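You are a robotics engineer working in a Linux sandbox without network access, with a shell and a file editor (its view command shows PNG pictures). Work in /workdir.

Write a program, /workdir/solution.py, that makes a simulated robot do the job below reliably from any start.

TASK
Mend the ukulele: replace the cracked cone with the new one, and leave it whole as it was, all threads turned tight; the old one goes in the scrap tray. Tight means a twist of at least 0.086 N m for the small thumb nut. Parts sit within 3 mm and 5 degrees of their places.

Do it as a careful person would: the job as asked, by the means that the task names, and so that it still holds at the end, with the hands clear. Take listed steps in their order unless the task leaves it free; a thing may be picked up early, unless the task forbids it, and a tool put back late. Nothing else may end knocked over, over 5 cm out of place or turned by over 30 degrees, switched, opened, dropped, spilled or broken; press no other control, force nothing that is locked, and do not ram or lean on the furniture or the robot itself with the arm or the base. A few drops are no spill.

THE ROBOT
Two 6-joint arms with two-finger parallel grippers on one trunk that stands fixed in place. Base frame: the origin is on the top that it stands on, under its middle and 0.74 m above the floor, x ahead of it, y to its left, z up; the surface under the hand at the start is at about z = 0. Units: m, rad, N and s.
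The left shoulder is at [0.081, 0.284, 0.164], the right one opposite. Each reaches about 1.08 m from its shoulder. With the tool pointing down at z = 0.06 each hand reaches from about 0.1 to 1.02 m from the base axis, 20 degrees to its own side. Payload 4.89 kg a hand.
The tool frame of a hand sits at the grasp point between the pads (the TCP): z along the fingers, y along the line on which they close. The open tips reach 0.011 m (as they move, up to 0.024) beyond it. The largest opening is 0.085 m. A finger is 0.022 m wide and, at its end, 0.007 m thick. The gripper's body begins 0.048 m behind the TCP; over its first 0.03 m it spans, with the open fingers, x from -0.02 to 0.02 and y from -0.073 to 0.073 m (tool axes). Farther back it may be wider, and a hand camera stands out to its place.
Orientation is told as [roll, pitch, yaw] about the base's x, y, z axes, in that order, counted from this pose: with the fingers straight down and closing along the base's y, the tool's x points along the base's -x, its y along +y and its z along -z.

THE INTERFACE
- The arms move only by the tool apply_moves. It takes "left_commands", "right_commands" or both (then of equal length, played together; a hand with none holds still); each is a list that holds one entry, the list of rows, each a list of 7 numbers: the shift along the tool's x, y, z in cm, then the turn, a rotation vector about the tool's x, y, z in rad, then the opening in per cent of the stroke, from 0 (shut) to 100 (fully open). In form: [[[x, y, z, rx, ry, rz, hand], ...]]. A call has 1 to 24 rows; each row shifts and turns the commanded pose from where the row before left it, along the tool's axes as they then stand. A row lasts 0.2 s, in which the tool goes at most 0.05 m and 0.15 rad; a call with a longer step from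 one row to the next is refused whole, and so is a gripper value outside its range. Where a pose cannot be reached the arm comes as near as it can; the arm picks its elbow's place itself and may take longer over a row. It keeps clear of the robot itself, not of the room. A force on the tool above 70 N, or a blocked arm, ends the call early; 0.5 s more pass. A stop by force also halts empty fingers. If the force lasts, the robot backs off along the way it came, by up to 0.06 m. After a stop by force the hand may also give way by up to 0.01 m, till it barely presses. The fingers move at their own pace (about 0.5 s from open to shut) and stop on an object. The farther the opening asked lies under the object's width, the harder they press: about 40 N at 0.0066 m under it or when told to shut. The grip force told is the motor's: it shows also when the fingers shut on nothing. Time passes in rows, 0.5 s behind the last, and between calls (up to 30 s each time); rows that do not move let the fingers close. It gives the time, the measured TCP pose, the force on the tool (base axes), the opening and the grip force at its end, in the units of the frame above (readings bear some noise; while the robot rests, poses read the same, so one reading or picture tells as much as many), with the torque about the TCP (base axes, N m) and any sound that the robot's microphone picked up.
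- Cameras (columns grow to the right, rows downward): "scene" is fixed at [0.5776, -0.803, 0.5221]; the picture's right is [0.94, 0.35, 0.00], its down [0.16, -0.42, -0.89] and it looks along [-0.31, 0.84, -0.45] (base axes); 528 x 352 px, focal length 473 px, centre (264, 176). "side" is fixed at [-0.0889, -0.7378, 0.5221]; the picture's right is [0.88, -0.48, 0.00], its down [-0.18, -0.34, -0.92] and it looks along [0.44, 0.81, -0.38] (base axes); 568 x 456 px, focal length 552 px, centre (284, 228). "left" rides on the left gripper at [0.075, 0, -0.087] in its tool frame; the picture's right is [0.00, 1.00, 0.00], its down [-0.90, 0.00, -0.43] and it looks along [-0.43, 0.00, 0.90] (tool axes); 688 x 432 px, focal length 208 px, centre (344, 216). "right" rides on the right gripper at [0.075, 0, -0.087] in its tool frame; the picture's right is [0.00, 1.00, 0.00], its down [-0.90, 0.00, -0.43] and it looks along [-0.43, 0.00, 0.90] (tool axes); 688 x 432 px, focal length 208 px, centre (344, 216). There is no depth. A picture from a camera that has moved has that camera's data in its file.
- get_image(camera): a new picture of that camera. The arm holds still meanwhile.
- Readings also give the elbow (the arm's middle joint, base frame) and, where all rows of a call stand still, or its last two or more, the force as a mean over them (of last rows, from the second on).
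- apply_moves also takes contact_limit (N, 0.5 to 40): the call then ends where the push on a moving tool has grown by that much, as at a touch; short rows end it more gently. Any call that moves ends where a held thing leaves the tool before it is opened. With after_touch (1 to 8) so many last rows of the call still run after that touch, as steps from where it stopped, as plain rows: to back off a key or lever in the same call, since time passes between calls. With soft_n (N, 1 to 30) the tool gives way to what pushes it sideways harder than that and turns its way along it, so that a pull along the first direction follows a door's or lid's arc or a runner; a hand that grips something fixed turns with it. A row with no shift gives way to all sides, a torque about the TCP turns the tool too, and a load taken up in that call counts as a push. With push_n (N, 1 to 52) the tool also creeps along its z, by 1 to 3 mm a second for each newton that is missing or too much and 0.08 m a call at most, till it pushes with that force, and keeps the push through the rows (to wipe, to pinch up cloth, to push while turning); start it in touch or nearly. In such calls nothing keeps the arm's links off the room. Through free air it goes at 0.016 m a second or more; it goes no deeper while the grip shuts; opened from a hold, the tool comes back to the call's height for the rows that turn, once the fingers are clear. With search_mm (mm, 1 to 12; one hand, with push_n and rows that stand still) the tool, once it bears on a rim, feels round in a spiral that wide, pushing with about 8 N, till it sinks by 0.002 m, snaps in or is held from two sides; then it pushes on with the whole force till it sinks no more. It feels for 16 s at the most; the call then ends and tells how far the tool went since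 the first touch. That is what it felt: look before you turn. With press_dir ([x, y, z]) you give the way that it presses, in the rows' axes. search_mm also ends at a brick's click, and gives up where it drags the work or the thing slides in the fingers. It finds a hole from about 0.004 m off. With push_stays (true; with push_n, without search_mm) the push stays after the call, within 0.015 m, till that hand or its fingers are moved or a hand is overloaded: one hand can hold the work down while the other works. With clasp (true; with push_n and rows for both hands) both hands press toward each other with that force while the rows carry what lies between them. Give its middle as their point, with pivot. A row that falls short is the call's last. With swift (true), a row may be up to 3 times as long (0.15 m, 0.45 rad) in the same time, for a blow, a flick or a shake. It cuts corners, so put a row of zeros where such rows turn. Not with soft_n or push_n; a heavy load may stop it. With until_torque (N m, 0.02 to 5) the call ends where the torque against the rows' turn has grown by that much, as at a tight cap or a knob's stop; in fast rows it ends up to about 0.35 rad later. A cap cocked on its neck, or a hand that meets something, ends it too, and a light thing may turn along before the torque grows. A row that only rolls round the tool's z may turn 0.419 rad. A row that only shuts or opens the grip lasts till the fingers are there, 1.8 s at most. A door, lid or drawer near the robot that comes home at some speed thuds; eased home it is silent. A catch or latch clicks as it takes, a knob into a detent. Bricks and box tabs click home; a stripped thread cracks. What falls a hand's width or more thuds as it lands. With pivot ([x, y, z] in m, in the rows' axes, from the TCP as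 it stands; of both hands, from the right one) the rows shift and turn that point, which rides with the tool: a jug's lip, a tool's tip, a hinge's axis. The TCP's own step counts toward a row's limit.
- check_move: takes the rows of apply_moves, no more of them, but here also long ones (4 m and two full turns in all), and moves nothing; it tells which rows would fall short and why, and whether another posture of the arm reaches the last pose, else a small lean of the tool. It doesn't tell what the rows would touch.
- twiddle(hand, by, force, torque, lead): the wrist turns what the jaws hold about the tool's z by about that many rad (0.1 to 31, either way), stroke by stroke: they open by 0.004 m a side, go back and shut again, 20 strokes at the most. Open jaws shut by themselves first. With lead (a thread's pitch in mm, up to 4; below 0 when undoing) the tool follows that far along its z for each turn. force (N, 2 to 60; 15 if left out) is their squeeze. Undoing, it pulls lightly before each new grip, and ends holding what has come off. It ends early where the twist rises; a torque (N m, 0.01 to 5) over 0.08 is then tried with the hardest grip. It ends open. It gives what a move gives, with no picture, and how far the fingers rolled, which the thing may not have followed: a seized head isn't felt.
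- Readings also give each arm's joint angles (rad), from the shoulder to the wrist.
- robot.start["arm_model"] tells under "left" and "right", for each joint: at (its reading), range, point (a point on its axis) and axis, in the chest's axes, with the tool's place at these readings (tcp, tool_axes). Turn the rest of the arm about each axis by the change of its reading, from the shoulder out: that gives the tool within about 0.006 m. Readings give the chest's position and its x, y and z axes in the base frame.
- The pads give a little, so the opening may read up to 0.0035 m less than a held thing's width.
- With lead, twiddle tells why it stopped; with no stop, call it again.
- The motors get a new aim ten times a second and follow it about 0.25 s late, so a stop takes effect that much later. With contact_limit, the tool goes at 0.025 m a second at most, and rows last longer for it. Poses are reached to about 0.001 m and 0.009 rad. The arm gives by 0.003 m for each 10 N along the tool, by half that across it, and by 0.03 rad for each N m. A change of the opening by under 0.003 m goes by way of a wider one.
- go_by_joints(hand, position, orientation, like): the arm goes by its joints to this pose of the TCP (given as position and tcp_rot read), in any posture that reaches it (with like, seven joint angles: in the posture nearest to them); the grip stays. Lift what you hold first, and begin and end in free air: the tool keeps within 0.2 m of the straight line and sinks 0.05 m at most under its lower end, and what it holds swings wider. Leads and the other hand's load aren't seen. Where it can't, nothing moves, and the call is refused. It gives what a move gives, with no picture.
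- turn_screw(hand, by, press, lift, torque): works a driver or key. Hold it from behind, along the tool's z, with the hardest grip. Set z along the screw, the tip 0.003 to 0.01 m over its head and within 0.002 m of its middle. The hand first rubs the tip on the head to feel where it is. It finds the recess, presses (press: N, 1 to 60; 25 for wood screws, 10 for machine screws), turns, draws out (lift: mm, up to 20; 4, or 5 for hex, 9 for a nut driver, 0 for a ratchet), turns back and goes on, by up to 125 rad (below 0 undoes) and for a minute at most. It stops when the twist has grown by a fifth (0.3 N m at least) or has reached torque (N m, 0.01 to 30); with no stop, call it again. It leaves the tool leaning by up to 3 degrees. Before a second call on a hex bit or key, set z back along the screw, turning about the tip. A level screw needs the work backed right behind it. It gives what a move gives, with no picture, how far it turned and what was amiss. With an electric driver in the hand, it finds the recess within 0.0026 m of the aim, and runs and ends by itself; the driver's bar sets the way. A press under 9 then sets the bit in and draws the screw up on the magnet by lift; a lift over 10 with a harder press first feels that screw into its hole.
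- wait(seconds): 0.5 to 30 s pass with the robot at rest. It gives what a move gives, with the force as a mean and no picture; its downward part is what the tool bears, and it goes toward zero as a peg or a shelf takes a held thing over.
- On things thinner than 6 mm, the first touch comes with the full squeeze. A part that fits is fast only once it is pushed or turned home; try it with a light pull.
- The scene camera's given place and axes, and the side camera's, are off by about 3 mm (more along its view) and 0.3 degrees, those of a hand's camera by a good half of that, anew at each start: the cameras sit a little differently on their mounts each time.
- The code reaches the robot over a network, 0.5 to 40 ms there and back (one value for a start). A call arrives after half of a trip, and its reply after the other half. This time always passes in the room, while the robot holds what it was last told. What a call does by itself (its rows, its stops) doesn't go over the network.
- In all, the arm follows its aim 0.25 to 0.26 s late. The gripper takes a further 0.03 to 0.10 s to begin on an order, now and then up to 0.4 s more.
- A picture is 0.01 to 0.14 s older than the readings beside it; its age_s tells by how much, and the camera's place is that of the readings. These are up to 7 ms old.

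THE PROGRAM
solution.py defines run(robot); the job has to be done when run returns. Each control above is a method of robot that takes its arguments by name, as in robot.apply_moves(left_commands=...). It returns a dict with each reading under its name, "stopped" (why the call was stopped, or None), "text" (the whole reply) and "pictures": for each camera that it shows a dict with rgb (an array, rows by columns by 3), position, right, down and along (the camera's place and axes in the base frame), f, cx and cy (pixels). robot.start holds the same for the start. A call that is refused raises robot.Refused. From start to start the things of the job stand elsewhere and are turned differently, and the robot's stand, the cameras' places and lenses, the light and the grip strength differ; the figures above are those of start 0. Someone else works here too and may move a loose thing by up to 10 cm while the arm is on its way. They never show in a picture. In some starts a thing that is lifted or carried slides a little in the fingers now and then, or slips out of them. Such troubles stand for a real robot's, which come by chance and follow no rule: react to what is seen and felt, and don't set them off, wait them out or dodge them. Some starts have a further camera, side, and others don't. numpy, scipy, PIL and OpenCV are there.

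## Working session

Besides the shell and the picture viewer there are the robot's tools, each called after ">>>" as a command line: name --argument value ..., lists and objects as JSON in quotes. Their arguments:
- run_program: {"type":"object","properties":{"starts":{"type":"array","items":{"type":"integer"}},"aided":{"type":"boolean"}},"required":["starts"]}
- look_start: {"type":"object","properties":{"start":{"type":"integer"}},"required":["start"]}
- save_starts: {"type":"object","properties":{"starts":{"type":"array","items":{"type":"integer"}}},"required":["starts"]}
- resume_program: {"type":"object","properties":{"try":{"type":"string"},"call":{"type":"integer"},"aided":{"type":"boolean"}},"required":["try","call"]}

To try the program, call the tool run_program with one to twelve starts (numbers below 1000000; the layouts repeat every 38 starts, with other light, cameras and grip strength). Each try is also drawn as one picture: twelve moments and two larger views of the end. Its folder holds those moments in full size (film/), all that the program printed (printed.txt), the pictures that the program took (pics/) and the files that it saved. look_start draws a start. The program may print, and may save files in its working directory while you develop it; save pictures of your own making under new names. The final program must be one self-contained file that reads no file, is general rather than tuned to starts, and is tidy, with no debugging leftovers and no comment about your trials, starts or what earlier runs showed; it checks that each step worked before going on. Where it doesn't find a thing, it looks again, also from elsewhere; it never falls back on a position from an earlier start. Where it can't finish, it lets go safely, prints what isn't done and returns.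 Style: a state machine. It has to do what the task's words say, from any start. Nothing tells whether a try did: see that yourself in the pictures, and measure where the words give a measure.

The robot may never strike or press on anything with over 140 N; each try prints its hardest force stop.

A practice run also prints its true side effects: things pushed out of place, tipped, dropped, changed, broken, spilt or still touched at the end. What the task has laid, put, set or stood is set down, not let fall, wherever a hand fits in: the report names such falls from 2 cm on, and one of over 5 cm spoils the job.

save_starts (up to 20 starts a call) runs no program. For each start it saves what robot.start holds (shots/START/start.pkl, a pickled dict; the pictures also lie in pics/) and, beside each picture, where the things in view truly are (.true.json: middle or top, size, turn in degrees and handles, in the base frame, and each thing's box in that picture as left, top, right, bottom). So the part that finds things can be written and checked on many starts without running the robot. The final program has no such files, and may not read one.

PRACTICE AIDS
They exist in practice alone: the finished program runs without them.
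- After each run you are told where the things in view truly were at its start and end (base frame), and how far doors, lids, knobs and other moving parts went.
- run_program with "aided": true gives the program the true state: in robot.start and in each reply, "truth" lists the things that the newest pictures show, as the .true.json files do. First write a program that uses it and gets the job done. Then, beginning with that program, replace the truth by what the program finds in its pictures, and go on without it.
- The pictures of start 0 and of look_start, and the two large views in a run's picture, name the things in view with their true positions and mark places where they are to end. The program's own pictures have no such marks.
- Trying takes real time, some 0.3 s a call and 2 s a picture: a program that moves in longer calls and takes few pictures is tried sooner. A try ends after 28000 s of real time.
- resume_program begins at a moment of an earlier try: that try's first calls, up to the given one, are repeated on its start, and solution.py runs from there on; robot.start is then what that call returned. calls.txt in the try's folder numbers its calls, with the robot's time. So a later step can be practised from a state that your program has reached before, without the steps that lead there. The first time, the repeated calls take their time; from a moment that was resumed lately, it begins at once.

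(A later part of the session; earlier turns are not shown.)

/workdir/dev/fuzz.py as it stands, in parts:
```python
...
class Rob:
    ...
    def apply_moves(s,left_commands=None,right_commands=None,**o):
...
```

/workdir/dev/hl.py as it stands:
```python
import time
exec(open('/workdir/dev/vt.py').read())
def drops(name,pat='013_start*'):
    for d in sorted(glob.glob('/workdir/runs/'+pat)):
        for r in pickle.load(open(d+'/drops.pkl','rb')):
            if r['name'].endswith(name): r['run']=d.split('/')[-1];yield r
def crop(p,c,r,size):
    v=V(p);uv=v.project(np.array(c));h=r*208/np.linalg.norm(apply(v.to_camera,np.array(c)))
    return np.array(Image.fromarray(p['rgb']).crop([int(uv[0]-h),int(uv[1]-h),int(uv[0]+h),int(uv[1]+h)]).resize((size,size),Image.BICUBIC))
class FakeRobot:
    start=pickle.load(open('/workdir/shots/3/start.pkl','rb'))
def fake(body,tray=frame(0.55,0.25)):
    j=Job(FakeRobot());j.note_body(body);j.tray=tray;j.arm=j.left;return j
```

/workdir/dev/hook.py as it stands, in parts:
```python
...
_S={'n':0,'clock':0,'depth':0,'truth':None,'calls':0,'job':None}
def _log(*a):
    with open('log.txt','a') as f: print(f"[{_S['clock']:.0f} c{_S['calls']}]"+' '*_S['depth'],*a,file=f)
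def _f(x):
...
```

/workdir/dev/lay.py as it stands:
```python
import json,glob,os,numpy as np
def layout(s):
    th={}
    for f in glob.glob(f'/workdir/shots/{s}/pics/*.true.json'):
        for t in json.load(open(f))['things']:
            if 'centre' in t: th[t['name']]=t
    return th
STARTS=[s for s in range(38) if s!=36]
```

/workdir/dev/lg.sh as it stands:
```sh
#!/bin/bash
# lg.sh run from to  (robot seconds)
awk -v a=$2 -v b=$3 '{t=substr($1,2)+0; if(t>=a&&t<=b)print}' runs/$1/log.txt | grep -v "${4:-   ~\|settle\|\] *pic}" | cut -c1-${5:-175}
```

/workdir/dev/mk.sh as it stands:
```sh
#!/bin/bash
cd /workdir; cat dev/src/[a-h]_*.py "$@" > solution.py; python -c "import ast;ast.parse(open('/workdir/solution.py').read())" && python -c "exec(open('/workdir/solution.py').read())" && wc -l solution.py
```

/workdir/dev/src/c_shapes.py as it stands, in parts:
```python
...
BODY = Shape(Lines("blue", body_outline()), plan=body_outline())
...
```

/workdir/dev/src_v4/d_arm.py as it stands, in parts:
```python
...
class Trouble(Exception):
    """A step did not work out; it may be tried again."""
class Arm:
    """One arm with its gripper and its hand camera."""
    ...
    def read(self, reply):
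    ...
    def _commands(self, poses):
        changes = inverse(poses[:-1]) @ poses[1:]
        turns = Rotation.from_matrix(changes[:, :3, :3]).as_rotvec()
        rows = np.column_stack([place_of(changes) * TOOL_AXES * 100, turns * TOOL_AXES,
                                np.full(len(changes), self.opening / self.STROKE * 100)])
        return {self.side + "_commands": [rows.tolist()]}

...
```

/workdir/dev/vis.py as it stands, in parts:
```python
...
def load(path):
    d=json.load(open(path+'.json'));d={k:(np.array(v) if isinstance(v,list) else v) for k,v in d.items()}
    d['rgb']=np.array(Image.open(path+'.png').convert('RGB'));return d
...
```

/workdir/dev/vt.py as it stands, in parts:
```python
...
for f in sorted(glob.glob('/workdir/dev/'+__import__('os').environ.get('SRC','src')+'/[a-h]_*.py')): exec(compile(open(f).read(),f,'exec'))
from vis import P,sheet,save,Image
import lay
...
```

```bash
cd /workdir; dev/lg.sh 017_start12 925 1060 "settle\|\] *pic\|see BODY" 170 | head -40; echo; dev/lg.sh 017_start33 940 1040 "settle\|\] *pic\|see BODY" 170 | head -34
```

```text
[927 c342]    see CONE <303.0 322.4 0.0|0 0.0 0.0> s0.78 TRUE(303 323 f0 y106 t0)
[930 c344]  feel_to <303.0 322.4 43.6|0 0.0 0.0> 4.0000 0.0020 -> False <303.0 323.3 43.2|0 -0.3 0.0> F[0.1, 0.1, 0.7] gap52.9
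[937 c352]  shut -> None <303.4 322.7 43.2|0 0.2 0.4> F[-0.3, 0.7, 0.0] gap38.9
[937 c353]    see CONE <303.3 322.4 0.0|0 0.0 0.0> s0.74 TRUE(304 323 f0 y106 t0)
[937 c353]  take new cone <0.0 -0.6 -43.2|-0 -0.2 -0.4> 0.0400 -> None <0.0 -0.6 -43.2|-0 -0.2 -0.4>
[937 c353] > seat
[937 c353]  > carry <305.9 -18.4 119.2|0 0.2 0.4>
[937 c353]   way (-2 341 -29) (37 272 -27) (74 202 -27) (89 141 9) (72 71 23) (0 0 23)
[940 c354]      ~ <302.1 321.3 45.4|0 0.0 0.0> TRUE(303 322 f45 y106 t0) gap38.9
[945 c355]      ~ <362.0 222.3 48.1|0 -0.0 -0.3> TRUE(362 223 f47 y106 t0) gap38.9
[948 c356]   STOP stopped in row 15 (left hand): the held thing left the tool; the commanded pose is now the measured one
[948 c356]      ~ <385.3 170.4 63.2|0 -0.0 -0.3> TRUE(380 179 f-4 y106 t18) gap0.0
[948 c356]   !! TROUBLE carry the part left the fingers
[948 c356] > recover
[950 c357] ===== rebuild 3
[950 c357] > find new cone
[950 c357]  > search new cone
[998 c383]   resolve new cone (. . . .) [379.0, 178.0, 35.0] -> (<383.7 178.4 22.3|2 -17.1 0.9> 0.8458) TRUE(380 179 f-4 y106 t18)
[998 c383] find new cone -> None <383.7 178.4 22.3|2 -17.1 0.9>TRUE(380 179 f-4 y106 t18)
[998 c383] > pick new cone
[998 c383]  choose_grip new cone -> (<370.9 177.2 64.0|-0 -17.1 1.6> 0.0400 False) 
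[1017 c390]  feel_to <370.9 177.2 64.0|-0 -17.1 1.6> 4.0000 0.0020 -> False <372.1 177.9 64.7|-0 -17.0 1.6> F[0.5, -0.4, 0.3] gap52.4
[1019 c393]  shut -> None <371.0 176.8 63.7|0 -17.0 1.6> F[0.0, 0.6, -0.1] gap38.1
[1019 c393]  take new cone <0.0 0.0 -43.6|2 0.0 0.0> 0.0400 -> None <0.0 0.0 -43.6|0 0.0 0.0>
[1019 c393] > seat
[1019 c393]  > carry <305.8 -18.7 119.6|-0 0.0 -0.0>
[1019 c393]   way (65 196 -8) (65 151 24) (52 111 36) (36 77 24) (17 39 24) (-0 -0 23)
[1022 c394]      ~ <383.9 179.4 66.1|0 -17.0 1.6> TRUE(380 179 f40 y106 t17) gap38.1
[1027 c395]      ~ <361.5 82.9 105.7|0 -9.3 0.8> TRUE(359 83 f91 y105 t10) gap38.1
[1032 c396]      ~ <307.7 -19.1 96.6|0 -0.1 -0.2> TRUE(307 -19 f95 y105 t1) gap38.1
[1033 c398]      ~ <306.2 -18.9 96.6|0 -0.1 -0.2> TRUE(306 -19 f95 y105 t1) gap38.1
[1035 c399]       ~ <305.2 -18.2 75.4|0 0.1 0.4> TRUE(305 -18 f75 y105 t0) gap38.1
[1035 c399]   feel_to <306.0 -18.8 119.6|-0 0.0 -0.0> 3.0000 0.0030 -> False <305.3 -18.5 119.0|0 0.1 0.4> F[1.2, -0.1, -1.8] gap38.1
[1036 c400]       ~ <306.0 -19.4 75.8|0 0.0 -0.2> TRUE(306 -19 f75 y105 t1) gap38.1
[1037 c401]       ~ <305.9 -18.1 75.8|0 0.0 -0.1> TRUE(306 -18 f75 y105 t1) gap38.1
[1037 c402]       ~ <305.9 -19.2 75.7|0 0.0 0.3> TRUE(306 -19 f75 y105 t0) gap38.1
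[1038 c403]       ~ <305.9 -18.9 76.9|0 0.0 0.3> TRUE(306 -19 f76 y105 t0) gap38.1
[1039 c404]       ~ <305.8 -18.2 75.7|0 0.0 -0.2> TRUE(306 -18 f74 y105 t1) gap38.1
[1040 c405]       ~ <306.0 -19.4 76.6|0 0.0 -0.2> TRUE(306 -19 f75 y105 t1) gap38.1
[1040 c406]       ~ <306.0 -18.9 75.6|0 0.0 0.4> TRUE(306 -19 f75 y105 t0) gap38.1

[941 c340]      ~ <305.7 -18.3 93.3|90 0.0 0.0> TRUE(306 -18 f93 y74 t0) gap38.7
[942 c342]       ~ <305.9 -17.0 76.2|90 0.0 0.0> TRUE(306 -16 f76 y74 t0) gap38.7
[942 c342]   feel_to <305.3 -18.4 120.3|90 -0.2 0.1> 3.0000 0.0030 -> False <306.0 -17.4 120.5|90 -0.2 0.1> F[0.0, -0.2, -0.1] gap38.7
[943 c343]       ~ <304.8 -18.0 76.2|90 0.0 0.0> TRUE(305 -18 f76 y74 t0) gap38.7
[944 c344]       ~ <304.8 -18.0 76.1|90 0.0 0.0> TRUE(305 -18 f76 y74 t0) gap38.7
[945 c345]       ~ <304.8 -18.0 76.1|90 0.0 0.0> TRUE(305 -18 f76 y74 t0) gap38.7
[945 c346]       ~ <304.8 -18.0 76.1|90 0.0 0.0> TRUE(305 -18 f76 y74 t0) gap38.7
[946 c347]       ~ <304.8 -18.0 76.1|90 0.0 0.0> TRUE(305 -18 f76 y74 t0) gap38.7
[947 c348]       ~ <306.0 -17.9 76.0|90 0.1 0.0> TRUE(306 -17 f76 y74 t0) gap38.7
[948 c349]       ~ <305.9 -18.0 75.0|90 0.0 0.0> TRUE(306 -17 f75 y74 t0) gap38.7
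[949 c350]    STOP stopped in row 1 (right hand): the held thing left the tool; the commanded pose is now the measured one
[949 c350]       ~ <304.9 -18.0 75.9|90 0.0 0.0> TRUE(304 -19 f45 y75 t0) gap0.0
[949 c350] > recover
[950 c351] ===== rebuild 3
[950 c351] > find new cone
[950 c351]  > search new cone
[1011 c384]   resolve new cone (. . . .) [304.0, -17.0, 64.0] -> (<303.9 -19.3 45.0|-2 0.0 0.0> 0.9656) TRUE(304 -19 f45 y75 t0)
[1011 c384] find new cone -> None <303.9 -19.3 45.0|-2 0.0 0.0>TRUE(304 -19 f45 y75 t0)
[1011 c384] > finish new cone
[1011 c384] ===== rebuild 1
[1011 c384] > find biscuit bridge
[1025 c388]    see BISCUIT <330.8 -122.0 73.0|-0 0.0 0.0> s0.93 TRUE(331 -122 f73 y0 t0)
[1025 c388] find biscuit bridge -> None <330.8 -122.0 73.0|-0 0.0 0.0>TRUE(331 -122 f73 y0 t0)
[1025 c388] > pick biscuit bridge
[1025 c388]  choose_grip biscuit bridge -> (<330.8 -122.0 112.2|-0 0.0 0.0> 0.0040 False) 
[1028 c391]    see BISCUIT <330.9 -122.4 73.0|0 0.0 0.0> s0.87 TRUE(331 -122 f73 y0 t0)
[1030 c392]  feel_to <330.9 -122.4 112.2|0 0.0 0.0> 4.0000 0.0020 -> False <330.8 -123.6 111.7|0 0.1 -0.4> F[0.2, 0.8, -0.3] gap16.1
[1032 c394]  shut -> None <331.4 -122.3 112.0|1 0.2 0.1> F[0.0, 0.2, 1.0] gap4.3
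[1032 c395]    see BISCUIT <331.3 -122.3 73.0|1 0.0 0.0> s0.77 TRUE(331 -123 f73 y1 t1)
[1032 c395]  take biscuit bridge <0.0 -0.1 -39.0|0 -0.2 -0.1> 0.0040 -> None <0.0 -0.1 -39.0|0 -0.2 -0.1>
[1032 c395] > seat
[1032 c395]  > carry <305.2 -18.3 114.0|-0 0.2 0.1>
[1032 c395]   way (26 -104 8) (21 -83 8) (16 -61 8) (11 -43 7) (5 -21 7) (0 -0 7)
[1033 c396]      ~ <331.2 -121.5 79.9|1 0.0 0.0> TRUE(331 -121 f80 y0 t1) gap4.3
```

```bash
cd /workdir; cat > dev/inject.py <<'E'

# ---- practice only: lets loads fall at random moments
_I={'plan':{},'rng':None,'key':None,'rows':0}
_ROWS={'near nut':50,'tail nut':75,'far nut':55,'tailpiece':100,'cover plate':130,'biscuit bridge':55,'cracked cone':130,'new cone':130}
_P=0.42;_SEED=1
_play0=Arm._play
def _play2(self,poses,**o):
    j=_S['job']
    if j is None or j.load is None or self.opening!=0.0 or 'search_mm' in o: return _play0(self,poses,**o)
    if _I['rng'] is None: _I['rng']=np.random.default_rng(_SEED+int(abs(self.robot.start['left_position'][0])*1e4+abs(self.robot.start['right_position'][1])*1e6))
    key=(j.load.name,j.old_cone.done)
    if key not in _I['plan']: _I['plan'][key]=int(_I['rng'].uniform(3,_ROWS[key[0]]*0.8)) if _I['rng'].random()<_P else None
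    n=_I['plan'][key]
    if n is None: return _play0(self,poses,**o)
    if n>=len(poses)-1:
        _I['plan'][key]=n-(len(poses)-1);return _play0(self,poses,**o)
    _I['plan'][key]=None
    if n>0 and _play0(self,poses[:n+1],**o): return True
    _log('INJECT',key,_f(self.pose@j.load.held))
    for w in (j.width+0.012,0.0):
        self.opening=w
        self.read(self.robot.apply_moves(**self._commands(np.array([self.pose]*2))))
    if self.gap<0.6*j.width: raise Trouble('the part left the fingers (injected)')
    _log('INJECT: caught again')
    return _play0(self,poses[n:],**o)
Arm._play=_play2
E
dev/mk.sh dev/hook.py dev/inject.py; export OMP_NUM_THREADS=1; sed -i 's/^from vis import/from vis import/' dev/vt.py; timeout 200 python dev/fuzz.py 0 3
```

```text
1827 solution.py
0 0 341 1 6s The ukulele is mended. | 
1 0.08 481 5 15s The ukulele is mended. | 
2 0.03 369 2 9s The ukulele is mended. | 
```

>>> run_program --starts '[42,48,49,52,54,55,56,58,59,61,62,67]' --aided true

```text
start 42: the program ran to its end; ended at 2285 s after 959 calls; force stops 0; side effects: none; picture: runs/018_start42/film.png
truly, at the start (base frame, m): new cone middle [0.161, 0.24, 0.014], turned -104.0 degrees; biscuit bridge middle [0.357, -0.02, 0.077], turned -90.0 degrees; cover plate middle [0.357, -0.02, 0.086], turned -90.0 degrees; tailpiece middle [0.357, 0.064, 0.081], turned -90.0 degrees; small thumb nut middle [0.357, 0.064, 0.086], turned -90.0 degrees; small thumb nut middle [0.423, -0.072, 0.083], turned -90.0 degrees; small thumb nut middle [0.291, -0.072, 0.083], turned -90.0 degrees; cracked cone middle [0.357, -0.02, 0.059], turned -90.0 degrees; scrap tray top [0.562, 0.248, 0.004], turned -71.0 degrees; leaflet middle [0.637, -0.137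, 0.133], turned -89.0 degrees; resonator ukulele middle [0.357, -0.218, 0.047], turned -90.0 degrees; scrap tray middle [0.562, 0.248, 0.018], turned -71.0 degrees
truly, at the end (base frame, m): new cone middle [0.353, -0.018, 0.059], turned -92.0 degrees; biscuit bridge middle [0.353, -0.019, 0.077], turned -89.0 degrees; cover plate middle [0.353, -0.017, 0.086], turned -89.0 degrees; tailpiece middle [0.351, 0.066, 0.081], turned -88.0 degrees; small thumb nut middle [0.351, 0.066, 0.085], turned -141.0 degrees; small thumb nut middle [0.42, -0.068, 0.082], turned -130.0 degrees; small thumb nut middle [0.288, -0.071, 0.082], turned -129.0 degrees; cracked cone middle [0.563, 0.249, 0.018], turned -93.0 degrees; scrap tray top [0.565, 0.248, 0.004], turned -71.0 degrees; resonator ukulele middle [0.357, -0.216, 0.047], turned -89.0 degrees; leaflet middle [0.637, -0.137, 0.133], turned -89.0 degrees
While trying to take off the thumb nuts: the part left the fingers (injected).
While trying to take off the tailpiece, the cover plate and the biscuit bridge: the part left the fingers (injected).
While trying to take off the tailpiece, the cover plate and the biscuit bridge: the part left the fingers (injected).
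While trying to put the cracked cone in the scrap tray: the part left the fingers (injected).
While trying to put the cracked cone in the scrap tray: the fingers missed the cracked cone.
While trying to fit the new cone, the biscuit bridge, the cover plate and the tailpiece: the part left the fingers.
While trying to fit the new cone, the biscuit bridge, the cover plate and the tailpiece: the part left the fingers (injected).
The ukulele is mended.

start 48: the program ran to its end; ended at 2281 s after 959 calls; force stops 0; side effects: none; picture: runs/018_start48/film.png
truly, at the start (base frame, m): new cone middle [0.249, 0.337, 0.014], turned -128.0 degrees; biscuit bridge middle [0.357, 0.03, 0.077], turned -90.0 degrees; cover plate middle [0.357, 0.03, 0.086], turned -90.0 degrees; tailpiece middle [0.357, 0.114, 0.081], turned -90.0 degrees; small thumb nut middle [0.357, 0.114, 0.086], turned -90.0 degrees; small thumb nut middle [0.423, -0.022, 0.083], turned -90.0 degrees; small thumb nut middle [0.291, -0.022, 0.083], turned -90.0 degrees; cracked cone middle [0.357, 0.03, 0.059], turned -90.0 degrees; scrap tray top [0.495, 0.285, 0.004], turned -91.0 degrees; leaflet middle [0.618, -0.104, 0.133], turned -94.0 degrees; scrap tray middle [0.495, 0.285, 0.018], turned -91.0 degrees; resonator ukulele middle [0.357, -0.168, 0.047], turned -90.0 degrees
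truly, at the end (base frame, m): new cone middle [0.353, 0.033, 0.059], turned -127.0 degrees; biscuit bridge middle [0.353, 0.033, 0.077], turned -89.0 degrees; cover plate middle [0.353, 0.032, 0.086], turned -89.0 degrees; tailpiece middle [0.352, 0.116, 0.081], turned -89.0 degrees; small thumb nut middle [0.351, 0.116, 0.085], turned -128.0 degrees; small thumb nut middle [0.42, -0.018, 0.082], turned -136.0 degrees; small thumb nut middle [0.288, -0.021, 0.082], turned 56.0 degrees; cracked cone middle [0.494, 0.287, 0.018], turned -90.0 degrees; scrap tray top [0.495, 0.285, 0.004], turned -91.0 degrees; resonator ukulele middle [0.357, -0.165, 0.047], turned -89.0 degrees; leaflet middle [0.618, -0.104, 0.133], turned -94.0 degrees
While trying to put the cracked cone in the scrap tray: the part left the fingers (injected).
While trying to fit the new cone, the biscuit bridge, the cover plate and the tailpiece: the part left the fingers (injected).
While trying to fit the new cone, the biscuit bridge, the cover plate and the tailpiece: the part left the fingers.
While trying to fit the new cone, the biscuit bridge, the cover plate and the tailpiece: the part left the fingers.
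While trying to fit and tighten the thumb nuts: the part left the fingers (injected).
While trying to fit and tighten the thumb nuts: the part left the fingers (injected).
The ukulele is mended.

start 49: the program ran to its end; ended at 1125 s after 468 calls; force stops 0; side effects: none; picture: runs/018_start49/film.png
truly, at the start (base frame, m): new cone middle [0.139, 0.224, 0.014], turned 3.0 degrees; biscuit bridge middle [0.307, -0.02, 0.077], turned -90.0 degrees; cover plate middle [0.307, -0.02, 0.086], turned -90.0 degrees; tailpiece middle [0.307, 0.064, 0.081], turned -90.0 degrees; small thumb nut middle [0.307, 0.064, 0.086], turned -90.0 degrees; small thumb nut middle [0.373, -0.072, 0.083], turned -90.0 degrees; small thumb nut middle [0.241, -0.072, 0.083], turned -90.0 degrees; cracked cone middle [0.307, -0.02, 0.059], turned -90.0 degrees; scrap tray top [0.442, 0.247, 0.004], turned -82.0 degrees; leaflet middle [0.587, -0.251, 0.133], turned -87.0 degrees; scrap tray middle [0.442, 0.247, 0.018], turned -82.0 degrees; resonator ukulele middle [0.307, -0.218, 0.047], turned -90.0 degrees
truly, at the end (base frame, m): new cone middle [0.2, 0.072, 0.059], turned 10.0 degrees; biscuit bridge middle [0.33, -0.122, 0.084], turned -90.0 degrees; cover plate middle [0.64, 0.3, 0.013], turned -90.0 degrees; tailpiece middle [0.366, -0.168, 0.079], turned -89.0 degrees; small thumb nut middle [0.271, -0.127, 0.081], turned 90.0 degrees; small thumb nut middle [0.294, -0.127, 0.081], turned -90.0 degrees; small thumb nut middle [0.247, -0.128, 0.081], turned -88.0 degrees; cracked cone middle [0.442, 0.249, 0.018], turned -90.0 degrees; scrap tray top [0.442, 0.247, 0.004], turned -82.0 degrees; resonator ukulele middle [0.306, -0.216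, 0.047], turned -90.0 degrees
While trying to take off the tailpiece, the cover plate and the biscuit bridge: the part left the fingers (injected).
While trying to fit the new cone, the biscuit bridge, the cover plate and the tailpiece: the part left the fingers (injected).
While trying to fit the new cone, the biscuit bridge, the cover plate and the tailpiece: the fingers have no room at the new cone.
While trying to fit the new cone, the biscuit bridge, the cover plate and the tailpiece: the right arm cannot get there.
While trying to fit the new cone, the biscuit bridge, the cover plate and the tailpiece: the right arm cannot get there.
While trying to fit the new cone, the biscuit bridge, the cover plate and the tailpiece: the right arm cannot get there.
While trying to fit the new cone, the biscuit bridge, the cover plate and the tailpiece: the right arm cannot get there.
While trying to fit the new cone, the biscuit bridge, the cover plate and the tailpiece: the right arm cannot get there.
While trying to fit the new cone, the biscuit bridge, the cover plate and the tailpiece: the right arm cannot get there.
While trying to fit the new cone, the biscuit bridge, the cover plate and the tailpiece: the right arm cannot get there.
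While trying to fit the new cone, the biscuit bridge, the cover plate and the tailpiece: the right arm cannot get there.
While trying to fit the new cone, the biscuit bridge, the cover plate and the tailpiece: the right arm cannot get there.
Not done: fit the new cone, the biscuit bridge, the cover plate and the tailpiece; fit and tighten the thumb nuts; check the ukulele.

start 52: the program ran to its end; ended at 1813 s after 991 calls; force stops 0; side effects: none; picture: runs/018_start52/film.png
truly, at the start (base frame, m): new cone middle [0.228, 0.292, 0.014], turned -173.0 degrees; biscuit bridge middle [0.307, -0.02, 0.077], turned -90.0 degrees; cover plate middle [0.307, -0.02, 0.086], turned -90.0 degrees; tailpiece middle [0.307, 0.064, 0.081], turned -90.0 degrees; small thumb nut middle [0.307, 0.064, 0.086], turned -90.0 degrees; small thumb nut middle [0.373, -0.072, 0.083], turned -90.0 degrees; small thumb nut middle [0.241, -0.072, 0.083], turned -90.0 degrees; cracked cone middle [0.307, -0.02, 0.059], turned -90.0 degrees; scrap tray top [0.516, 0.251, 0.004], turned -74.0 degrees; leaflet middle [0.618, -0.151, 0.133], turned -93.0 degrees; scrap tray middle [0.516, 0.251, 0.018], turned -74.0 degrees; resonator ukulele middle [0.307, -0.218, 0.047], turned -90.0 degrees
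truly, at the end (base frame, m): new cone middle [0.304, -0.018, 0.059], turned -167.0 degrees; biscuit bridge middle [0.304, -0.019, 0.077], turned -88.0 degrees; cover plate middle [0.304, -0.018, 0.086], turned -90.0 degrees; tailpiece middle [0.303, 0.065, 0.081], turned -92.0 degrees; small thumb nut middle [0.27, -0.127, 0.081], turned -91.0 degrees; small thumb nut middle [0.25, -0.188, 0.082], turned 167.0 degrees; small thumb nut middle [0.256, -0.164, 0.082], turned 158.0 degrees; cracked cone middle [0.514, 0.252, 0.018], turned -89.0 degrees; scrap tray top [0.516, 0.251, 0.004], turned -74.0 degrees; resonator ukulele middle [0.307, -0.216, 0.047], turned -89.0 degrees; leaflet middle [0.618, -0.151, 0.133], turned -93.0 degrees
While trying to take off the tailpiece, the cover plate and the biscuit bridge: the part left the fingers (injected).
While trying to fit the new cone, the biscuit bridge, the cover plate and the tailpiece: the part left the fingers (injected).
While trying to fit the new cone, the biscuit bridge, the cover plate and the tailpiece: the part left the fingers (injected).
While trying to fit and tighten the thumb nuts: the part left the fingers (injected).
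While trying to fit and tighten the thumb nuts: the far nut is not on its stud.
While trying to fit and tighten the thumb nuts: the left arm cannot get there.
While trying to fit and tighten the thumb nuts: the left arm cannot get there.
While trying to fit and tighten the thumb nuts: something is in the way of the left hand.
While trying to fit and tighten the thumb nuts: something is in the way of the left hand.
While trying to fit and tighten the thumb nuts: the place for the far nut is not free.
While trying to fit and tighten the thumb nuts: the place for the far nut is not free.
While trying to fit and tighten the thumb nuts: the place for the far nut is not free.
While trying to fit and tighten the thumb nuts: the place for the far nut is not free.
Not done: fit and tighten the thumb nuts; check the ukulele.

start 54: the program ran to its end; ended at 1239 s after 671 calls; force stops 0; side effects: none; picture: runs/018_start54/film.png
truly, at the start (base frame, m): new cone middle [0.112, 0.196, 0.014], turned -8.0 degrees; biscuit bridge middle [0.307, -0.02, 0.077], turned -90.0 degrees; cover plate middle [0.307, -0.02, 0.086], turned -90.0 degrees; tailpiece middle [0.307, 0.064, 0.081], turned -90.0 degrees; small thumb nut middle [0.307, 0.064, 0.086], turned -90.0 degrees; small thumb nut middle [0.373, -0.072, 0.083], turned -90.0 degrees; small thumb nut middle [0.241, -0.072, 0.083], turned -90.0 degrees; cracked cone middle [0.307, -0.02, 0.059], turned -90.0 degrees; scrap tray top [0.457, 0.257, 0.004], turned -73.0 degrees; leaflet middle [0.564, -0.206, 0.133], turned -93.0 degrees; scrap tray middle [0.457, 0.257, 0.018], turned -73.0 degrees; resonator ukulele middle [0.307, -0.218, 0.047], turned -90.0 degrees
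truly, at the end (base frame, m): new cone middle [0.112, 0.196, 0.014], turned -8.0 degrees; biscuit bridge middle [0.305, -0.019, 0.077], turned -90.0 degrees; cover plate middle [0.306, -0.019, 0.086], turned -90.0 degrees; tailpiece middle [0.305, 0.065, 0.081], turned -90.0 degrees; small thumb nut middle [0.252, -0.174, 0.081], turned 41.0 degrees; small thumb nut middle [0.372, -0.07, 0.083], turned -90.0 degrees; small thumb nut middle [0.246, -0.128, 0.081], turned -88.0 degrees; cracked cone middle [0.306, -0.019, 0.059], turned -90.0 degrees; scrap tray top [0.457, 0.257, 0.004], turned -73.0 degrees; resonator ukulele middle [0.306, -0.217, 0.047], turned -90.0 degrees; leaflet middle [0.564, -0.206, 0.133], turned -93.0 degrees
While trying to take off the thumb nuts: the part left the fingers (injected).
Not done: take off the thumb nuts; take off the tailpiece, the cover plate and the biscuit bridge; put the cracked cone in the scrap tray; fit the new cone, the biscuit bridge, the cover plate and the tailpiece; fit and tighten the thumb nuts; check the ukulele.

start 55: the program ran to its end; ended at 1673 s after 903 calls; force stops 0; side effects: none; picture: runs/018_start55/film.png
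truly, at the start (base frame, m): new cone middle [0.133, 0.254, 0.014], turned 96.0 degrees; biscuit bridge middle [0.307, -0.02, 0.077], turned -90.0 degrees; cover plate middle [0.307, -0.02, 0.086], turned -90.0 degrees; tailpiece middle [0.307, 0.064, 0.081], turned -90.0 degrees; small thumb nut middle [0.307, 0.064, 0.086], turned -90.0 degrees; small thumb nut middle [0.373, -0.072, 0.083], turned -90.0 degrees; small thumb nut middle [0.241, -0.072, 0.083], turned -90.0 degrees; cracked cone middle [0.307, -0.02, 0.059], turned -90.0 degrees; scrap tray top [0.502, 0.238, 0.004], turned -63.0 degrees; leaflet middle [0.572, -0.213, 0.133], turned -87.0 degrees; scrap tray middle [0.502, 0.238, 0.018], turned -63.0 degrees; resonator ukulele middle [0.307, -0.218, 0.047], turned -90.0 degrees
truly, at the end (base frame, m): new cone middle [0.305, -0.019, 0.059], turned 103.0 degrees; biscuit bridge middle [0.304, -0.019, 0.077], turned -88.0 degrees; cover plate middle [0.304, -0.018, 0.086], turned -89.0 degrees; tailpiece middle [0.364, -0.167, 0.079], turned -89.0 degrees; small thumb nut middle [0.27, -0.128, 0.081], turned -92.0 degrees; small thumb nut middle [0.294, -0.127, 0.081], turned -84.0 degrees; small thumb nut middle [0.247, -0.128, 0.081], turned 99.0 degrees; cracked cone middle [0.495, 0.235, 0.018], turned -89.0 degrees; scrap tray top [0.502, 0.238, 0.004], turned -63.0 degrees; resonator ukulele middle [0.307, -0.216, 0.047], turned -89.0 degrees; leaflet middle [0.572, -0.213, 0.133], turned -87.0 degrees
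scrap tray: the place for the cracked cone is not free.
While trying to put the cracked cone in the scrap tray: the place for the cracked cone is not free.
While trying to put the cracked cone in the scrap tray: the place for the cracked cone is not free.
While trying to put the cracked cone in the scrap tray: the place for the cracked cone is not free.
While trying to put the cracked cone in the scrap tray: the place for the cracked cone is not free.
While trying to put the cracked cone in the scrap tray: the place for the cracked cone is not free.
While trying to put the cracked cone in the scrap tray: the place for the cracked cone is not free.
While trying to fit the new cone, the biscuit bridge, the cover plate and the tailpiece: the part left the fingers (injected).
While trying to fit the new cone, the biscuit bridge, the cover plate and the tailpiece: the part left the fingers.
While trying to fit the new cone, the biscuit bridge, the cover plate and the tailpiece: the part left the fingers (injected).
While trying to fit the new cone, the biscuit bridge, the cover plate and the tailpiece: the fingers have no room at the cover plate.
While trying to fit the new cone, the biscuit bridge, the cover plate and the tailpiece: the fingers have no room at the cover plate.
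While trying to fit the new cone, the biscuit bridge, the cover plate and the tailpiece: the fingers have no room at the cover plate.
While trying to fit the new cone, the biscuit bridge, the cover plate and the tailpiece: the fingers have no room at the cover plate.
While trying to fit the new cone, the biscuit bridge, the cover plate and the tailpiece: the fingers have no room at the cover plate.
While trying to fit the new cone, the biscuit bridge, the cover plate and the tailpiece: the fingers have no room at the cover plate.
While trying to fit the new cone, the biscuit bridge, the cover plate and the tailpiece: the fingers have no room at the cover plate.
While trying to fit the new cone, the biscuit bridge, the cover plate and the tailpiece: the fingers have no room at the cover plate.
While trying to fit the new cone, the biscuit bridge, the cover plate and the tailpiece: the fingers have no room at the cover plate.
While trying to fit the new cone, the biscuit bridge, the cover plate and the tailpiece: the fingers have no room at the cover plate.
Not done: fit the new cone, the biscuit bridge, the cover plate and the tailpiece; fit and tighten the thumb nuts; check the ukulele.

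start 56: the program ran to its end; ended at 2254 s after 1164 calls; force stops 0; side effects: none; picture: runs/018_start56/film.png
truly, at the start (base frame, m): new cone middle [0.115, 0.192, 0.014], turned -122.0 degrees; biscuit bridge middle [0.357, 0.03, 0.077], turned -90.0 degrees; cover plate middle [0.357, 0.03, 0.086], turned -90.0 degrees; tailpiece middle [0.357, 0.114, 0.081], turned -90.0 degrees; small thumb nut middle [0.357, 0.114, 0.086], turned -90.0 degrees; small thumb nut middle [0.423, -0.022, 0.083], turned -90.0 degrees; small thumb nut middle [0.291, -0.022, 0.083], turned -90.0 degrees; cracked cone middle [0.357, 0.03, 0.059], turned -90.0 degrees; scrap tray top [0.447, 0.278, 0.004], turned -83.0 degrees; leaflet middle [0.626, -0.07, 0.133], turned -88.0 degrees; resonator ukulele middle [0.357, -0.168, 0.047], turned -90.0 degrees; scrap tray middle [0.447, 0.278, 0.018], turned -83.0 degrees
truly, at the end (base frame, m): new cone middle [0.357, 0.032, 0.059], turned -125.0 degrees; biscuit bridge middle [0.357, 0.032, 0.077], turned -94.0 degrees; cover plate middle [0.356, 0.031, 0.086], turned -89.0 degrees; tailpiece middle [0.354, 0.114, 0.081], turned -85.0 degrees; small thumb nut middle [0.302, -0.125, 0.081], turned 109.0 degrees; small thumb nut middle [0.423, -0.019, 0.082], turned -123.0 degrees; small thumb nut middle [0.302, -0.079, 0.081], turned 96.0 degrees; cracked cone middle [0.447, 0.278, 0.018], turned -89.0 degrees; scrap tray top [0.447, 0.278, 0.004], turned -83.0 degrees; resonator ukulele middle [0.36, -0.167, 0.047], turned -89.0 degrees; leaflet middle [0.626, -0.07, 0.133], turned -88.0 degrees
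While trying to take off the thumb nuts: the part left the fingers (injected).
While trying to take off the tailpiece, the cover plate and the biscuit bridge: the part left the fingers (injected).
While trying to take off the tailpiece, the cover plate and the biscuit bridge: the part left the fingers (injected).
While trying to fit the new cone, the biscuit bridge, the cover plate and the tailpiece: the part left the fingers (injected).
While trying to fit the new cone, the biscuit bridge, the cover plate and the tailpiece: something is in the way of the left hand.
While trying to fit and tighten the thumb nuts: the part left the fingers (injected).
While trying to fit and tighten the thumb nuts: something is in the way of the left hand.
While trying to fit and tighten the thumb nuts: something is in the way of the left hand.
While trying to fit and tighten the thumb nuts: something is in the way of the left hand.
While trying to fit and tighten the thumb nuts: something is in the way of the left hand.
While trying to fit and tighten the thumb nuts: something is in the way of the left hand.
While trying to fit and tighten the thumb nuts: something is in the way of the left hand.
While trying to fit and tighten the thumb nuts: the tail nut is not on its stud.
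While trying to fit and tighten the thumb nuts: the part left the fingers.
Not done: fit and tighten the thumb nuts; check the ukulele.

start 58: the program ran to its end; ended at 909 s after 285 calls; force stops 0; side effects: none; picture: runs/018_start58/film.png
truly, at the start (base frame, m): new cone middle [0.172, 0.253, 0.014], turned 157.0 degrees; biscuit bridge middle [0.307, -0.02, 0.077], turned -90.0 degrees; cover plate middle [0.307, -0.02, 0.086], turned -90.0 degrees; tailpiece middle [0.307, 0.064, 0.081], turned -90.0 degrees; small thumb nut middle [0.307, 0.064, 0.086], turned -90.0 degrees; small thumb nut middle [0.373, -0.072, 0.083], turned -90.0 degrees; small thumb nut middle [0.241, -0.072, 0.083], turned -90.0 degrees; cracked cone middle [0.307, -0.02, 0.059], turned -90.0 degrees; scrap tray top [0.514, 0.232, 0.004], turned -66.0 degrees; leaflet middle [0.565, -0.143, 0.133], turned -93.0 degrees; scrap tray middle [0.514, 0.232, 0.018], turned -66.0 degrees; resonator ukulele middle [0.307, -0.218, 0.047], turned -90.0 degrees
truly, at the end (base frame, m): new cone middle [0.172, 0.253, 0.014], turned 157.0 degrees; biscuit bridge middle [0.305, -0.018, 0.077], turned -90.0 degrees; cover plate middle [0.305, -0.018, 0.086], turned -89.0 degrees; tailpiece middle [0.252, -0.171, 0.082], turned 32.0 degrees; small thumb nut middle [0.271, -0.127, 0.081], turned -91.0 degrees; small thumb nut middle [0.293, -0.126, 0.081], turned 94.0 degrees; small thumb nut middle [0.248, -0.126, 0.081], turned -87.0 degrees; cracked cone middle [0.305, -0.018, 0.059], turned -90.0 degrees; scrap tray top [0.514, 0.232, 0.004], turned -66.0 degrees; resonator ukulele middle [0.307, -0.216, 0.047], turned -90.0 degrees; leaflet middle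 [0.565, -0.143, 0.133], turned -93.0 degrees
While trying to take off the tailpiece, the cover plate and the biscuit bridge: the part left the fingers (injected).
While trying to take off the tailpiece, the cover plate and the biscuit bridge: the part left the fingers.
While trying to take off the tailpiece, the cover plate and the biscuit bridge: the fingers have no room at the tailpiece.
While trying to take off the tailpiece, the cover plate and the biscuit bridge: the fingers have no room at the tailpiece.
While trying to take off the tailpiece, the cover plate and the biscuit bridge: the fingers have no room at the tailpiece.
While trying to take off the tailpiece, the cover plate and the biscuit bridge: the fingers have no room at the tailpiece.
While trying to take off the tailpiece, the cover plate and the biscuit bridge: the fingers have no room at the tailpiece.
While trying to take off the tailpiece, the cover plate and the biscuit bridge: the fingers have no room at the tailpiece.
While trying to take off the tailpiece, the cover plate and the biscuit bridge: the fingers have no room at the tailpiece.
While trying to take off the tailpiece, the cover plate and the biscuit bridge: the fingers have no room at the tailpiece.
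Not done: take off the tailpiece, the cover plate and the biscuit bridge; put the cracked cone in the scrap tray; fit the new cone, the biscuit bridge, the cover plate and the tailpiece; fit and tighten the thumb nuts; check the ukulele.

start 59: the program ran to its end; ended at 1872 s after 976 calls; force stops 0; side effects: none; picture: runs/018_start59/film.png
truly, at the start (base frame, m): new cone middle [0.27, 0.293, 0.014], turned 74.0 degrees; biscuit bridge middle [0.357, 0.03, 0.077], turned -90.0 degrees; cover plate middle [0.357, 0.03, 0.086], turned -90.0 degrees; tailpiece middle [0.357, 0.114, 0.081], turned -90.0 degrees; small thumb nut middle [0.357, 0.114, 0.086], turned -90.0 degrees; small thumb nut middle [0.423, -0.022, 0.083], turned -90.0 degrees; small thumb nut middle [0.291, -0.022, 0.083], turned -90.0 degrees; cracked cone middle [0.357, 0.03, 0.059], turned -90.0 degrees; scrap tray top [0.575, 0.273, 0.004], turned -79.0 degrees; leaflet middle [0.635, -0.123, 0.133], turned -82.0 degrees; resonator ukulele middle [0.357, -0.168, 0.047], turned -90.0 degrees; scrap tray middle [0.575, 0.273, 0.018], turned -79.0 degrees
truly, at the end (base frame, m): new cone middle [0.353, 0.032, 0.059], turned 74.0 degrees; biscuit bridge middle [0.37, -0.022, 0.064], turned -89.0 degrees; cover plate middle [0.11, 0.186, 0.013], turned -89.0 degrees; tailpiece middle [0.414, -0.116, 0.079], turned -88.0 degrees; small thumb nut middle [0.32, -0.077, 0.081], turned -92.0 degrees; small thumb nut middle [0.344, -0.078, 0.081], turned 92.0 degrees; small thumb nut middle [0.298, -0.078, 0.081], turned -89.0 degrees; cracked cone middle [0.573, 0.276, 0.018], turned -89.0 degrees; scrap tray top [0.575, 0.273, 0.004], turned -79.0 degrees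; resonator ukulele middle [0.357, -0.167, 0.047], turned -89.0 degrees; leaflet middle [0.635, -0.123, 0.133], turned -82.0 degrees
While trying to take off the tailpiece, the cover plate and the biscuit bridge: the part left the fingers (injected).
While trying to take off the tailpiece, the cover plate and the biscuit bridge: the part left the fingers.
While trying to put the cracked cone in the scrap tray: the part left the fingers (injected).
While trying to fit the new cone, the biscuit bridge, the cover plate and the tailpiece: the part left the fingers (injected).
While trying to fit the new cone, the biscuit bridge, the cover plate and the tailpiece: the fingers did not get round the biscuit bridge.
While trying to fit the new cone, the biscuit bridge, the cover plate and the tailpiece: the fingers did not get round the biscuit bridge.
While trying to fit the new cone, the biscuit bridge, the cover plate and the tailpiece: the fingers did not get round the biscuit bridge.
While trying to fit the new cone, the biscuit bridge, the cover plate and the tailpiece: the fingers did not get round the biscuit bridge.
While trying to fit the new cone, the biscuit bridge, the cover plate and the tailpiece: the fingers did not get round the biscuit bridge.
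While trying to fit the new cone, the biscuit bridge, the cover plate and the tailpiece: the fingers did not get round the biscuit bridge.
While trying to fit the new cone, the biscuit bridge, the cover plate and the tailpiece: the fingers did not get round the biscuit bridge.
While trying to fit the new cone, the biscuit bridge, the cover plate and the tailpiece: the fingers did not get round the biscuit bridge.
While trying to fit the new cone, the biscuit bridge, the cover plate and the tailpiece: the fingers did not get round the biscuit bridge.
While trying to fit the new cone, the biscuit bridge, the cover plate and the tailpiece: the fingers did not get round the biscuit bridge.
While trying to fit the new cone, the biscuit bridge, the cover plate and the tailpiece: the fingers did not get round the biscuit bridge.
Not done: fit the new cone, the biscuit bridge, the cover plate and the tailpiece; fit and tighten the thumb nuts; check the ukulele.

start 61: the program ran to its end; ended at 2480 s after 1178 calls; force stops 0; side effects: none; picture: runs/018_start61/film.png
truly, at the start (base frame, m): new cone middle [0.256, 0.318, 0.014], turned 44.0 degrees; biscuit bridge middle [0.257, 0.03, 0.077], turned -90.0 degrees; cover plate middle [0.257, 0.03, 0.086], turned -90.0 degrees; tailpiece middle [0.257, 0.114, 0.081], turned -90.0 degrees; small thumb nut middle [0.257, 0.114, 0.086], turned -90.0 degrees; small thumb nut middle [0.323, -0.022, 0.083], turned -90.0 degrees; small thumb nut middle [0.191, -0.022, 0.083], turned -90.0 degrees; cracked cone middle [0.257, 0.03, 0.059], turned -90.0 degrees; scrap tray top [0.522, 0.252, 0.004], turned -126.0 degrees; leaflet middle [0.527, -0.141, 0.133], turned -85.0 degrees; scrap tray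 middle [0.522, 0.252, 0.018], turned -126.0 degrees; resonator ukulele middle [0.257, -0.168, 0.047], turned -90.0 degrees
truly, at the end (base frame, m): new cone middle [0.256, 0.034, 0.059], turned 45.0 degrees; biscuit bridge middle [0.256, 0.033, 0.077], turned -90.0 degrees; cover plate middle [0.256, 0.034, 0.086], turned -89.0 degrees; tailpiece middle [0.255, 0.117, 0.081], turned -90.0 degrees; small thumb nut middle [0.255, 0.118, 0.085], turned -135.0 degrees; small thumb nut middle [0.19, -0.019, 0.082], turned 60.0 degrees; small thumb nut middle [0.323, -0.017, 0.082], turned 0.0 degrees; cracked cone middle [0.523, 0.254, 0.018], turned -89.0 degrees; scrap tray top [0.522, 0.252, 0.004], turned -126.0 degrees; resonator ukulele middle [0.258, -0.164, 0.047], turned -89.0 degrees; leaflet middle [0.527, -0.141, 0.133], turned -85.0 degrees
While trying to fit the new cone, the biscuit bridge, the cover plate and the tailpiece: the part left the fingers (injected).
While trying to fit the new cone, the biscuit bridge, the cover plate and the tailpiece: the part left the fingers (injected).
While trying to fit and tighten the thumb nuts: the part left the fingers (injected).
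While trying to fit and tighten the thumb nuts: the far nut is not on its stud.
While trying to fit and tighten the thumb nuts: the fingers missed the far nut.
While trying to fit and tighten the thumb nuts: something is in the way of the left hand.
The ukulele is mended.

start 62: the program ran to its end; ended at 2061 s after 831 calls; force stops 0; side effects: none; picture: runs/018_start62/film.png
truly, at the start (base frame, m): new cone middle [0.324, 0.274, 0.014], turned -71.0 degrees; biscuit bridge middle [0.357, 0.03, 0.077], turned -90.0 degrees; cover plate middle [0.357, 0.03, 0.086], turned -90.0 degrees; tailpiece middle [0.357, 0.114, 0.081], turned -90.0 degrees; small thumb nut middle [0.357, 0.114, 0.086], turned -90.0 degrees; small thumb nut middle [0.423, -0.022, 0.083], turned -90.0 degrees; small thumb nut middle [0.291, -0.022, 0.083], turned -90.0 degrees; cracked cone middle [0.357, 0.03, 0.059], turned -90.0 degrees; scrap tray top [0.615, 0.27, 0.004], turned -116.0 degrees; leaflet middle [0.673, -0.139, 0.133], turned -88.0 degrees; resonator ukulele middle [0.357, -0.168, 0.047], turned -90.0 degrees; scrap tray middle [0.615, 0.27, 0.018], turned -116.0 degrees
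truly, at the end (base frame, m): new cone middle [0.352, 0.033, 0.059], turned -70.0 degrees; biscuit bridge middle [0.351, 0.034, 0.077], turned -89.0 degrees; cover plate middle [0.353, 0.033, 0.086], turned -88.0 degrees; tailpiece middle [0.349, 0.116, 0.081], turned -89.0 degrees; small thumb nut middle [0.349, 0.116, 0.085], turned -16.0 degrees; small thumb nut middle [0.42, -0.017, 0.082], turned -121.0 degrees; small thumb nut middle [0.288, -0.022, 0.082], turned -115.0 degrees; cracked cone middle [0.615, 0.271, 0.018], turned -90.0 degrees; scrap tray top [0.615, 0.27, 0.004], turned -116.0 degrees; resonator ukulele middle [0.359, -0.166, 0.047], turned -88.0 degrees
While trying to take off the thumb nuts: the part left the fingers (injected).
While trying to fit the new cone, the biscuit bridge, the cover plate and the tailpiece: the part left the fingers (injected).
The ukulele is mended.

start 67: the program ran to its end; ended at 2131 s after 910 calls; force stops 0; side effects: none; picture: runs/018_start67/film.png
truly, at the start (base frame, m): new cone middle [0.102, 0.247, 0.014], turned -31.0 degrees; biscuit bridge middle [0.307, -0.02, 0.077], turned -90.0 degrees; cover plate middle [0.307, -0.02, 0.086], turned -90.0 degrees; tailpiece middle [0.307, 0.064, 0.081], turned -90.0 degrees; small thumb nut middle [0.307, 0.064, 0.086], turned -90.0 degrees; small thumb nut middle [0.373, -0.072, 0.083], turned -90.0 degrees; small thumb nut middle [0.241, -0.072, 0.083], turned -90.0 degrees; cracked cone middle [0.307, -0.02, 0.059], turned -90.0 degrees; scrap tray top [0.507, 0.256, 0.004], turned -71.0 degrees; leaflet middle [0.56, -0.189, 0.133], turned -92.0 degrees; scrap tray middle [0.507, 0.256, 0.018], turned -71.0 degrees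; resonator ukulele middle [0.307, -0.218, 0.047], turned -90.0 degrees
truly, at the end (base frame, m): new cone middle [0.303, -0.018, 0.059], turned -30.0 degrees; biscuit bridge middle [0.303, -0.019, 0.077], turned -90.0 degrees; cover plate middle [0.302, -0.017, 0.086], turned -89.0 degrees; tailpiece middle [0.302, 0.066, 0.081], turned -87.0 degrees; small thumb nut middle [0.301, 0.066, 0.085], turned -139.0 degrees; small thumb nut middle [0.37, -0.068, 0.082], turned -128.0 degrees; small thumb nut middle [0.238, -0.071, 0.082], turned 40.0 degrees; cracked cone middle [0.506, 0.256, 0.018], turned -90.0 degrees; scrap tray top [0.507, 0.256, 0.004], turned -71.0 degrees; resonator ukulele middle [0.307, -0.216, 0.047], turned -89.0 degrees; leaflet middle [0.56, -0.189, 0.133], turned -92.0 degrees
While trying to fit the new cone, the biscuit bridge, the cover plate and the tailpiece: the part left the fingers (injected).
While trying to fit the new cone, the biscuit bridge, the cover plate and the tailpiece: the part left the fingers (injected).
While trying to fit the new cone, the biscuit bridge, the cover plate and the tailpiece: the part left the fingers (injected).
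While trying to fit and tighten the thumb nuts: the part left the fingers (injected).
While trying to fit and tighten the thumb nuts: the near nut left the fingers.
While trying to fit and tighten the thumb nuts: something is in the way of the left hand.
While trying to fit and tighten the thumb nuts: something is in the way of the left hand.
The ukulele is mended.
```

```bash
cd /workdir; cat > dev/tr.sh <<'E'
#!/bin/bash
# tr.sh run line n : condensed log from a line
tail -n +$2 runs/$1/log.txt | grep -v "   ~\|settle\|\] *pic\|see BODY\|> find\|> recover\|> search\|> carry\| way \|> let_go\|> finish\|> seat" | sed 's/  */ /g; s/ 0\.0 0\.0>/>/g; s/-> None//; s/stopped in row [0-9]* ([a-z ]*): //; s/; the commanded pose is now the measured one//' | cut -c1-${4:-150} | head -$3
E
chmod +x dev/tr.sh; grep -n "INJECT\|held thing left" runs/018_start*/log.txt | sed 's/runs.018_start//; s/.log.txt//; s/  */ /g; s/stopped in row.*/NATURAL/' | cut -c1-90 | grep "^49\|^55\|^52\|^54\|^56\|^58\|^59\|^61\|^67\|^42"; cat /tmp/t3.py
```

```text
42:80:[451 c98] INJECT ('tail nut', False) <320.5 -127.8 81.9|0 0.0 -0.1>
42:164:[736 c181] INJECT ('tailpiece', False) <372.7 -88.4 96.3|1 0.2 0.0>
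42:244:[856 c259] INJECT ('cover plate', False) <380.0 229.9 45.3|1 0.0 0.0>
42:352:[988 c351] INJECT ('cracked cone', False) <438.8 98.1 81.5|-0 0.0 0.1>
42:474:[1242 c494] STOP NATURAL
42:524:[1336 c546] INJECT ('biscuit bridge', True) <354.9 -18.0 69.2|1 -0.1 -0.1>
42:527:[1338 c548] INJECT: caught again
42:665:[1451 c623] INJECT ('cover plate', True) <338.1 18.2 95.2|1 0.2 0.1>
49:54:[253 c79] INJECT ('near nut', False) <247.0 -128.6 79.5|-0 0.0 0.0>
49:57:[255 c81] INJECT: caught again
49:171:[713 c168] INJECT ('tailpiece', False) <366.4 -166.9 79.8|1 0.0 0.1>
49:174:[715 c170] INJECT: caught again
49:263:[810 c239] INJECT ('biscuit bridge', False) <328.5 -110.6 81.6|0 -0.0 0.1>
49:395:[993 c363] INJECT ('new cone', True) <219.8 54.7 83.7|90 -0.1 -0.0>
52:166:[676 c147] INJECT ('tailpiece', False) <350.7 -117.8 89.0|0 0.0 -0.0>
52:294:[881 c284] INJECT ('biscuit bridge', False) <331.2 -121.7 76.5|1 -0.1 -0.3>
52:297:[883 c286] INJECT: caught again
52:515:[1142 c457] INJECT ('biscuit bridge', True) <304.1 -17.0 80.3|1 0.4 -0.3>
52:557:[1242 c513] INJECT ('cover plate', True) <262.3 14.7 97.5|0 -0.0 0.1>
52:715:[1410 c634] INJECT ('far nut', True) <369.9 -67.8 89.6|-0 0.0 -0.0>
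54:72:[424 c80] INJECT ('tail nut', False) <301.2 63.4 95.1|108 -0.7 0.3>
55:493:[984 c365] INJECT ('new cone', True) <175.0 144.9 63.6|90 0.0 0.0>
55:567:[1122 c444] STOP NATURAL
55:639:[1221 c509] INJECT ('cover plate', True) <343.2 318.7 46.9|0 0.0 -0.0>
56:45:[254 c62] INJECT ('near nut', False) <297.5 -77.7 77.4|-0 0.0 0.2>
56:48:[256 c64] INJECT: caught again
56:81:[464 c95] INJECT ('tail nut', False) <319.8 -77.6 82.5|0 0.0 -0.2>
56:166:[745 c174] INJECT ('tailpiece', False) <316.3 14.9 109.8|0 0.3 0.1>
56:280:[920 c292] INJECT ('biscuit bridge', False) <368.3 -29.1 82.0|1 -0.0 0.1>
56:584:[1286 c543] INJECT ('tailpiece', True) <356.0 114.6 96.4|1 0.0 -0.1>
56:767:[1709 c721] INJECT ('tail nut', True) <287.2 28.4 99.8|-0 0.0 0.0>
56:1045:[2250 c1032] STOP NATURAL
58:151:[686 c142] INJECT ('tailpiece', False) <348.2 -66.7 101.6|-0 0.1 0.1>
58:181:[756 c180] STOP NATURAL
59:54:[250 c72] INJECT ('near nut', False) <298.1 -77.5 77.7|-0 0.3 -0.3>
59:57:[252 c74] INJECT: caught again
59:275:[870 c286] INJECT ('biscuit bridge', False) <379.2 -71.5 79.6|1 -0.3 -0.1>
59:280:[873 c289] STOP NATURAL
59:319:[943 c330] INJECT ('cracked cone', False) <400.1 42.6 91.8|-0 0.0 0.0>
59:456:[1159 c463] INJECT ('biscuit bridge', True) <361.2 -0.7 80.1|-179 0.1 0.1>
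61:129:[674 c140] INJECT ('far nut', False) <243.6 -77.0 81.7|-0 0.2 -0.3>
61:132:[676 c142] INJECT: caught again
61:377:[952 c343] INJECT ('new cone', True) <253.3 32.2 65.2|90 -0.1 -0.0>
61:432:[1051 c403] INJECT ('biscuit bridge', True) <254.4 32.5 75.1|1 -0.0 0.1>
61:599:[1232 c529] INJECT ('far nut', True) <311.3 -24.0 91.7|0 0.0 -0.1>
67:356:[915 c318] INJECT ('new cone', True) <175.6 136.1 79.6|90 0.0 0.0>
67:435:[1053 c399] INJECT ('biscuit bridge', True) <329.9 -113.4 82.0|-0 0.0 0.0>
67:597:[1229 c531] INJECT ('tailpiece', True) <305.3 65.4 94.7|0 -0.1 -0.0>
67:702:[1519 c623] INJECT ('tail nut', True) <223.7 -16.0 97.5|-0 -0.0 -0.1>
67:800:[1833 c748] INJECT ('near nut', True) <251.1 -115.7 81.8|0 0.0 -0.0>
67:803:[1835 c750] INJECT: caught again
exec(open('/workdir/dev/hl.py').read())
import sys
run=sys.argv[1];ims=[]
c=np.array(eval(sys.argv[2]))*MM
for n in sys.argv[4:]:
    p=pickle.load(open(f'/workdir/runs/{run}/p{int(n):03d}.pkl','rb'))
    print(n,[(t['name'][-6:],t['centre'],t['foot_top_z'],t['yaw'],t['tilt']) for t in p['truth'] or [] if 'centre' in t and np.linalg.norm(np.array(t['centre'][:2])-c[:2])<0.06 and 'uku' not in t['name']])
    ims.append(crop(p,c,float(sys.argv[3])*MM,320))
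sheet(ims,cols=4)
```

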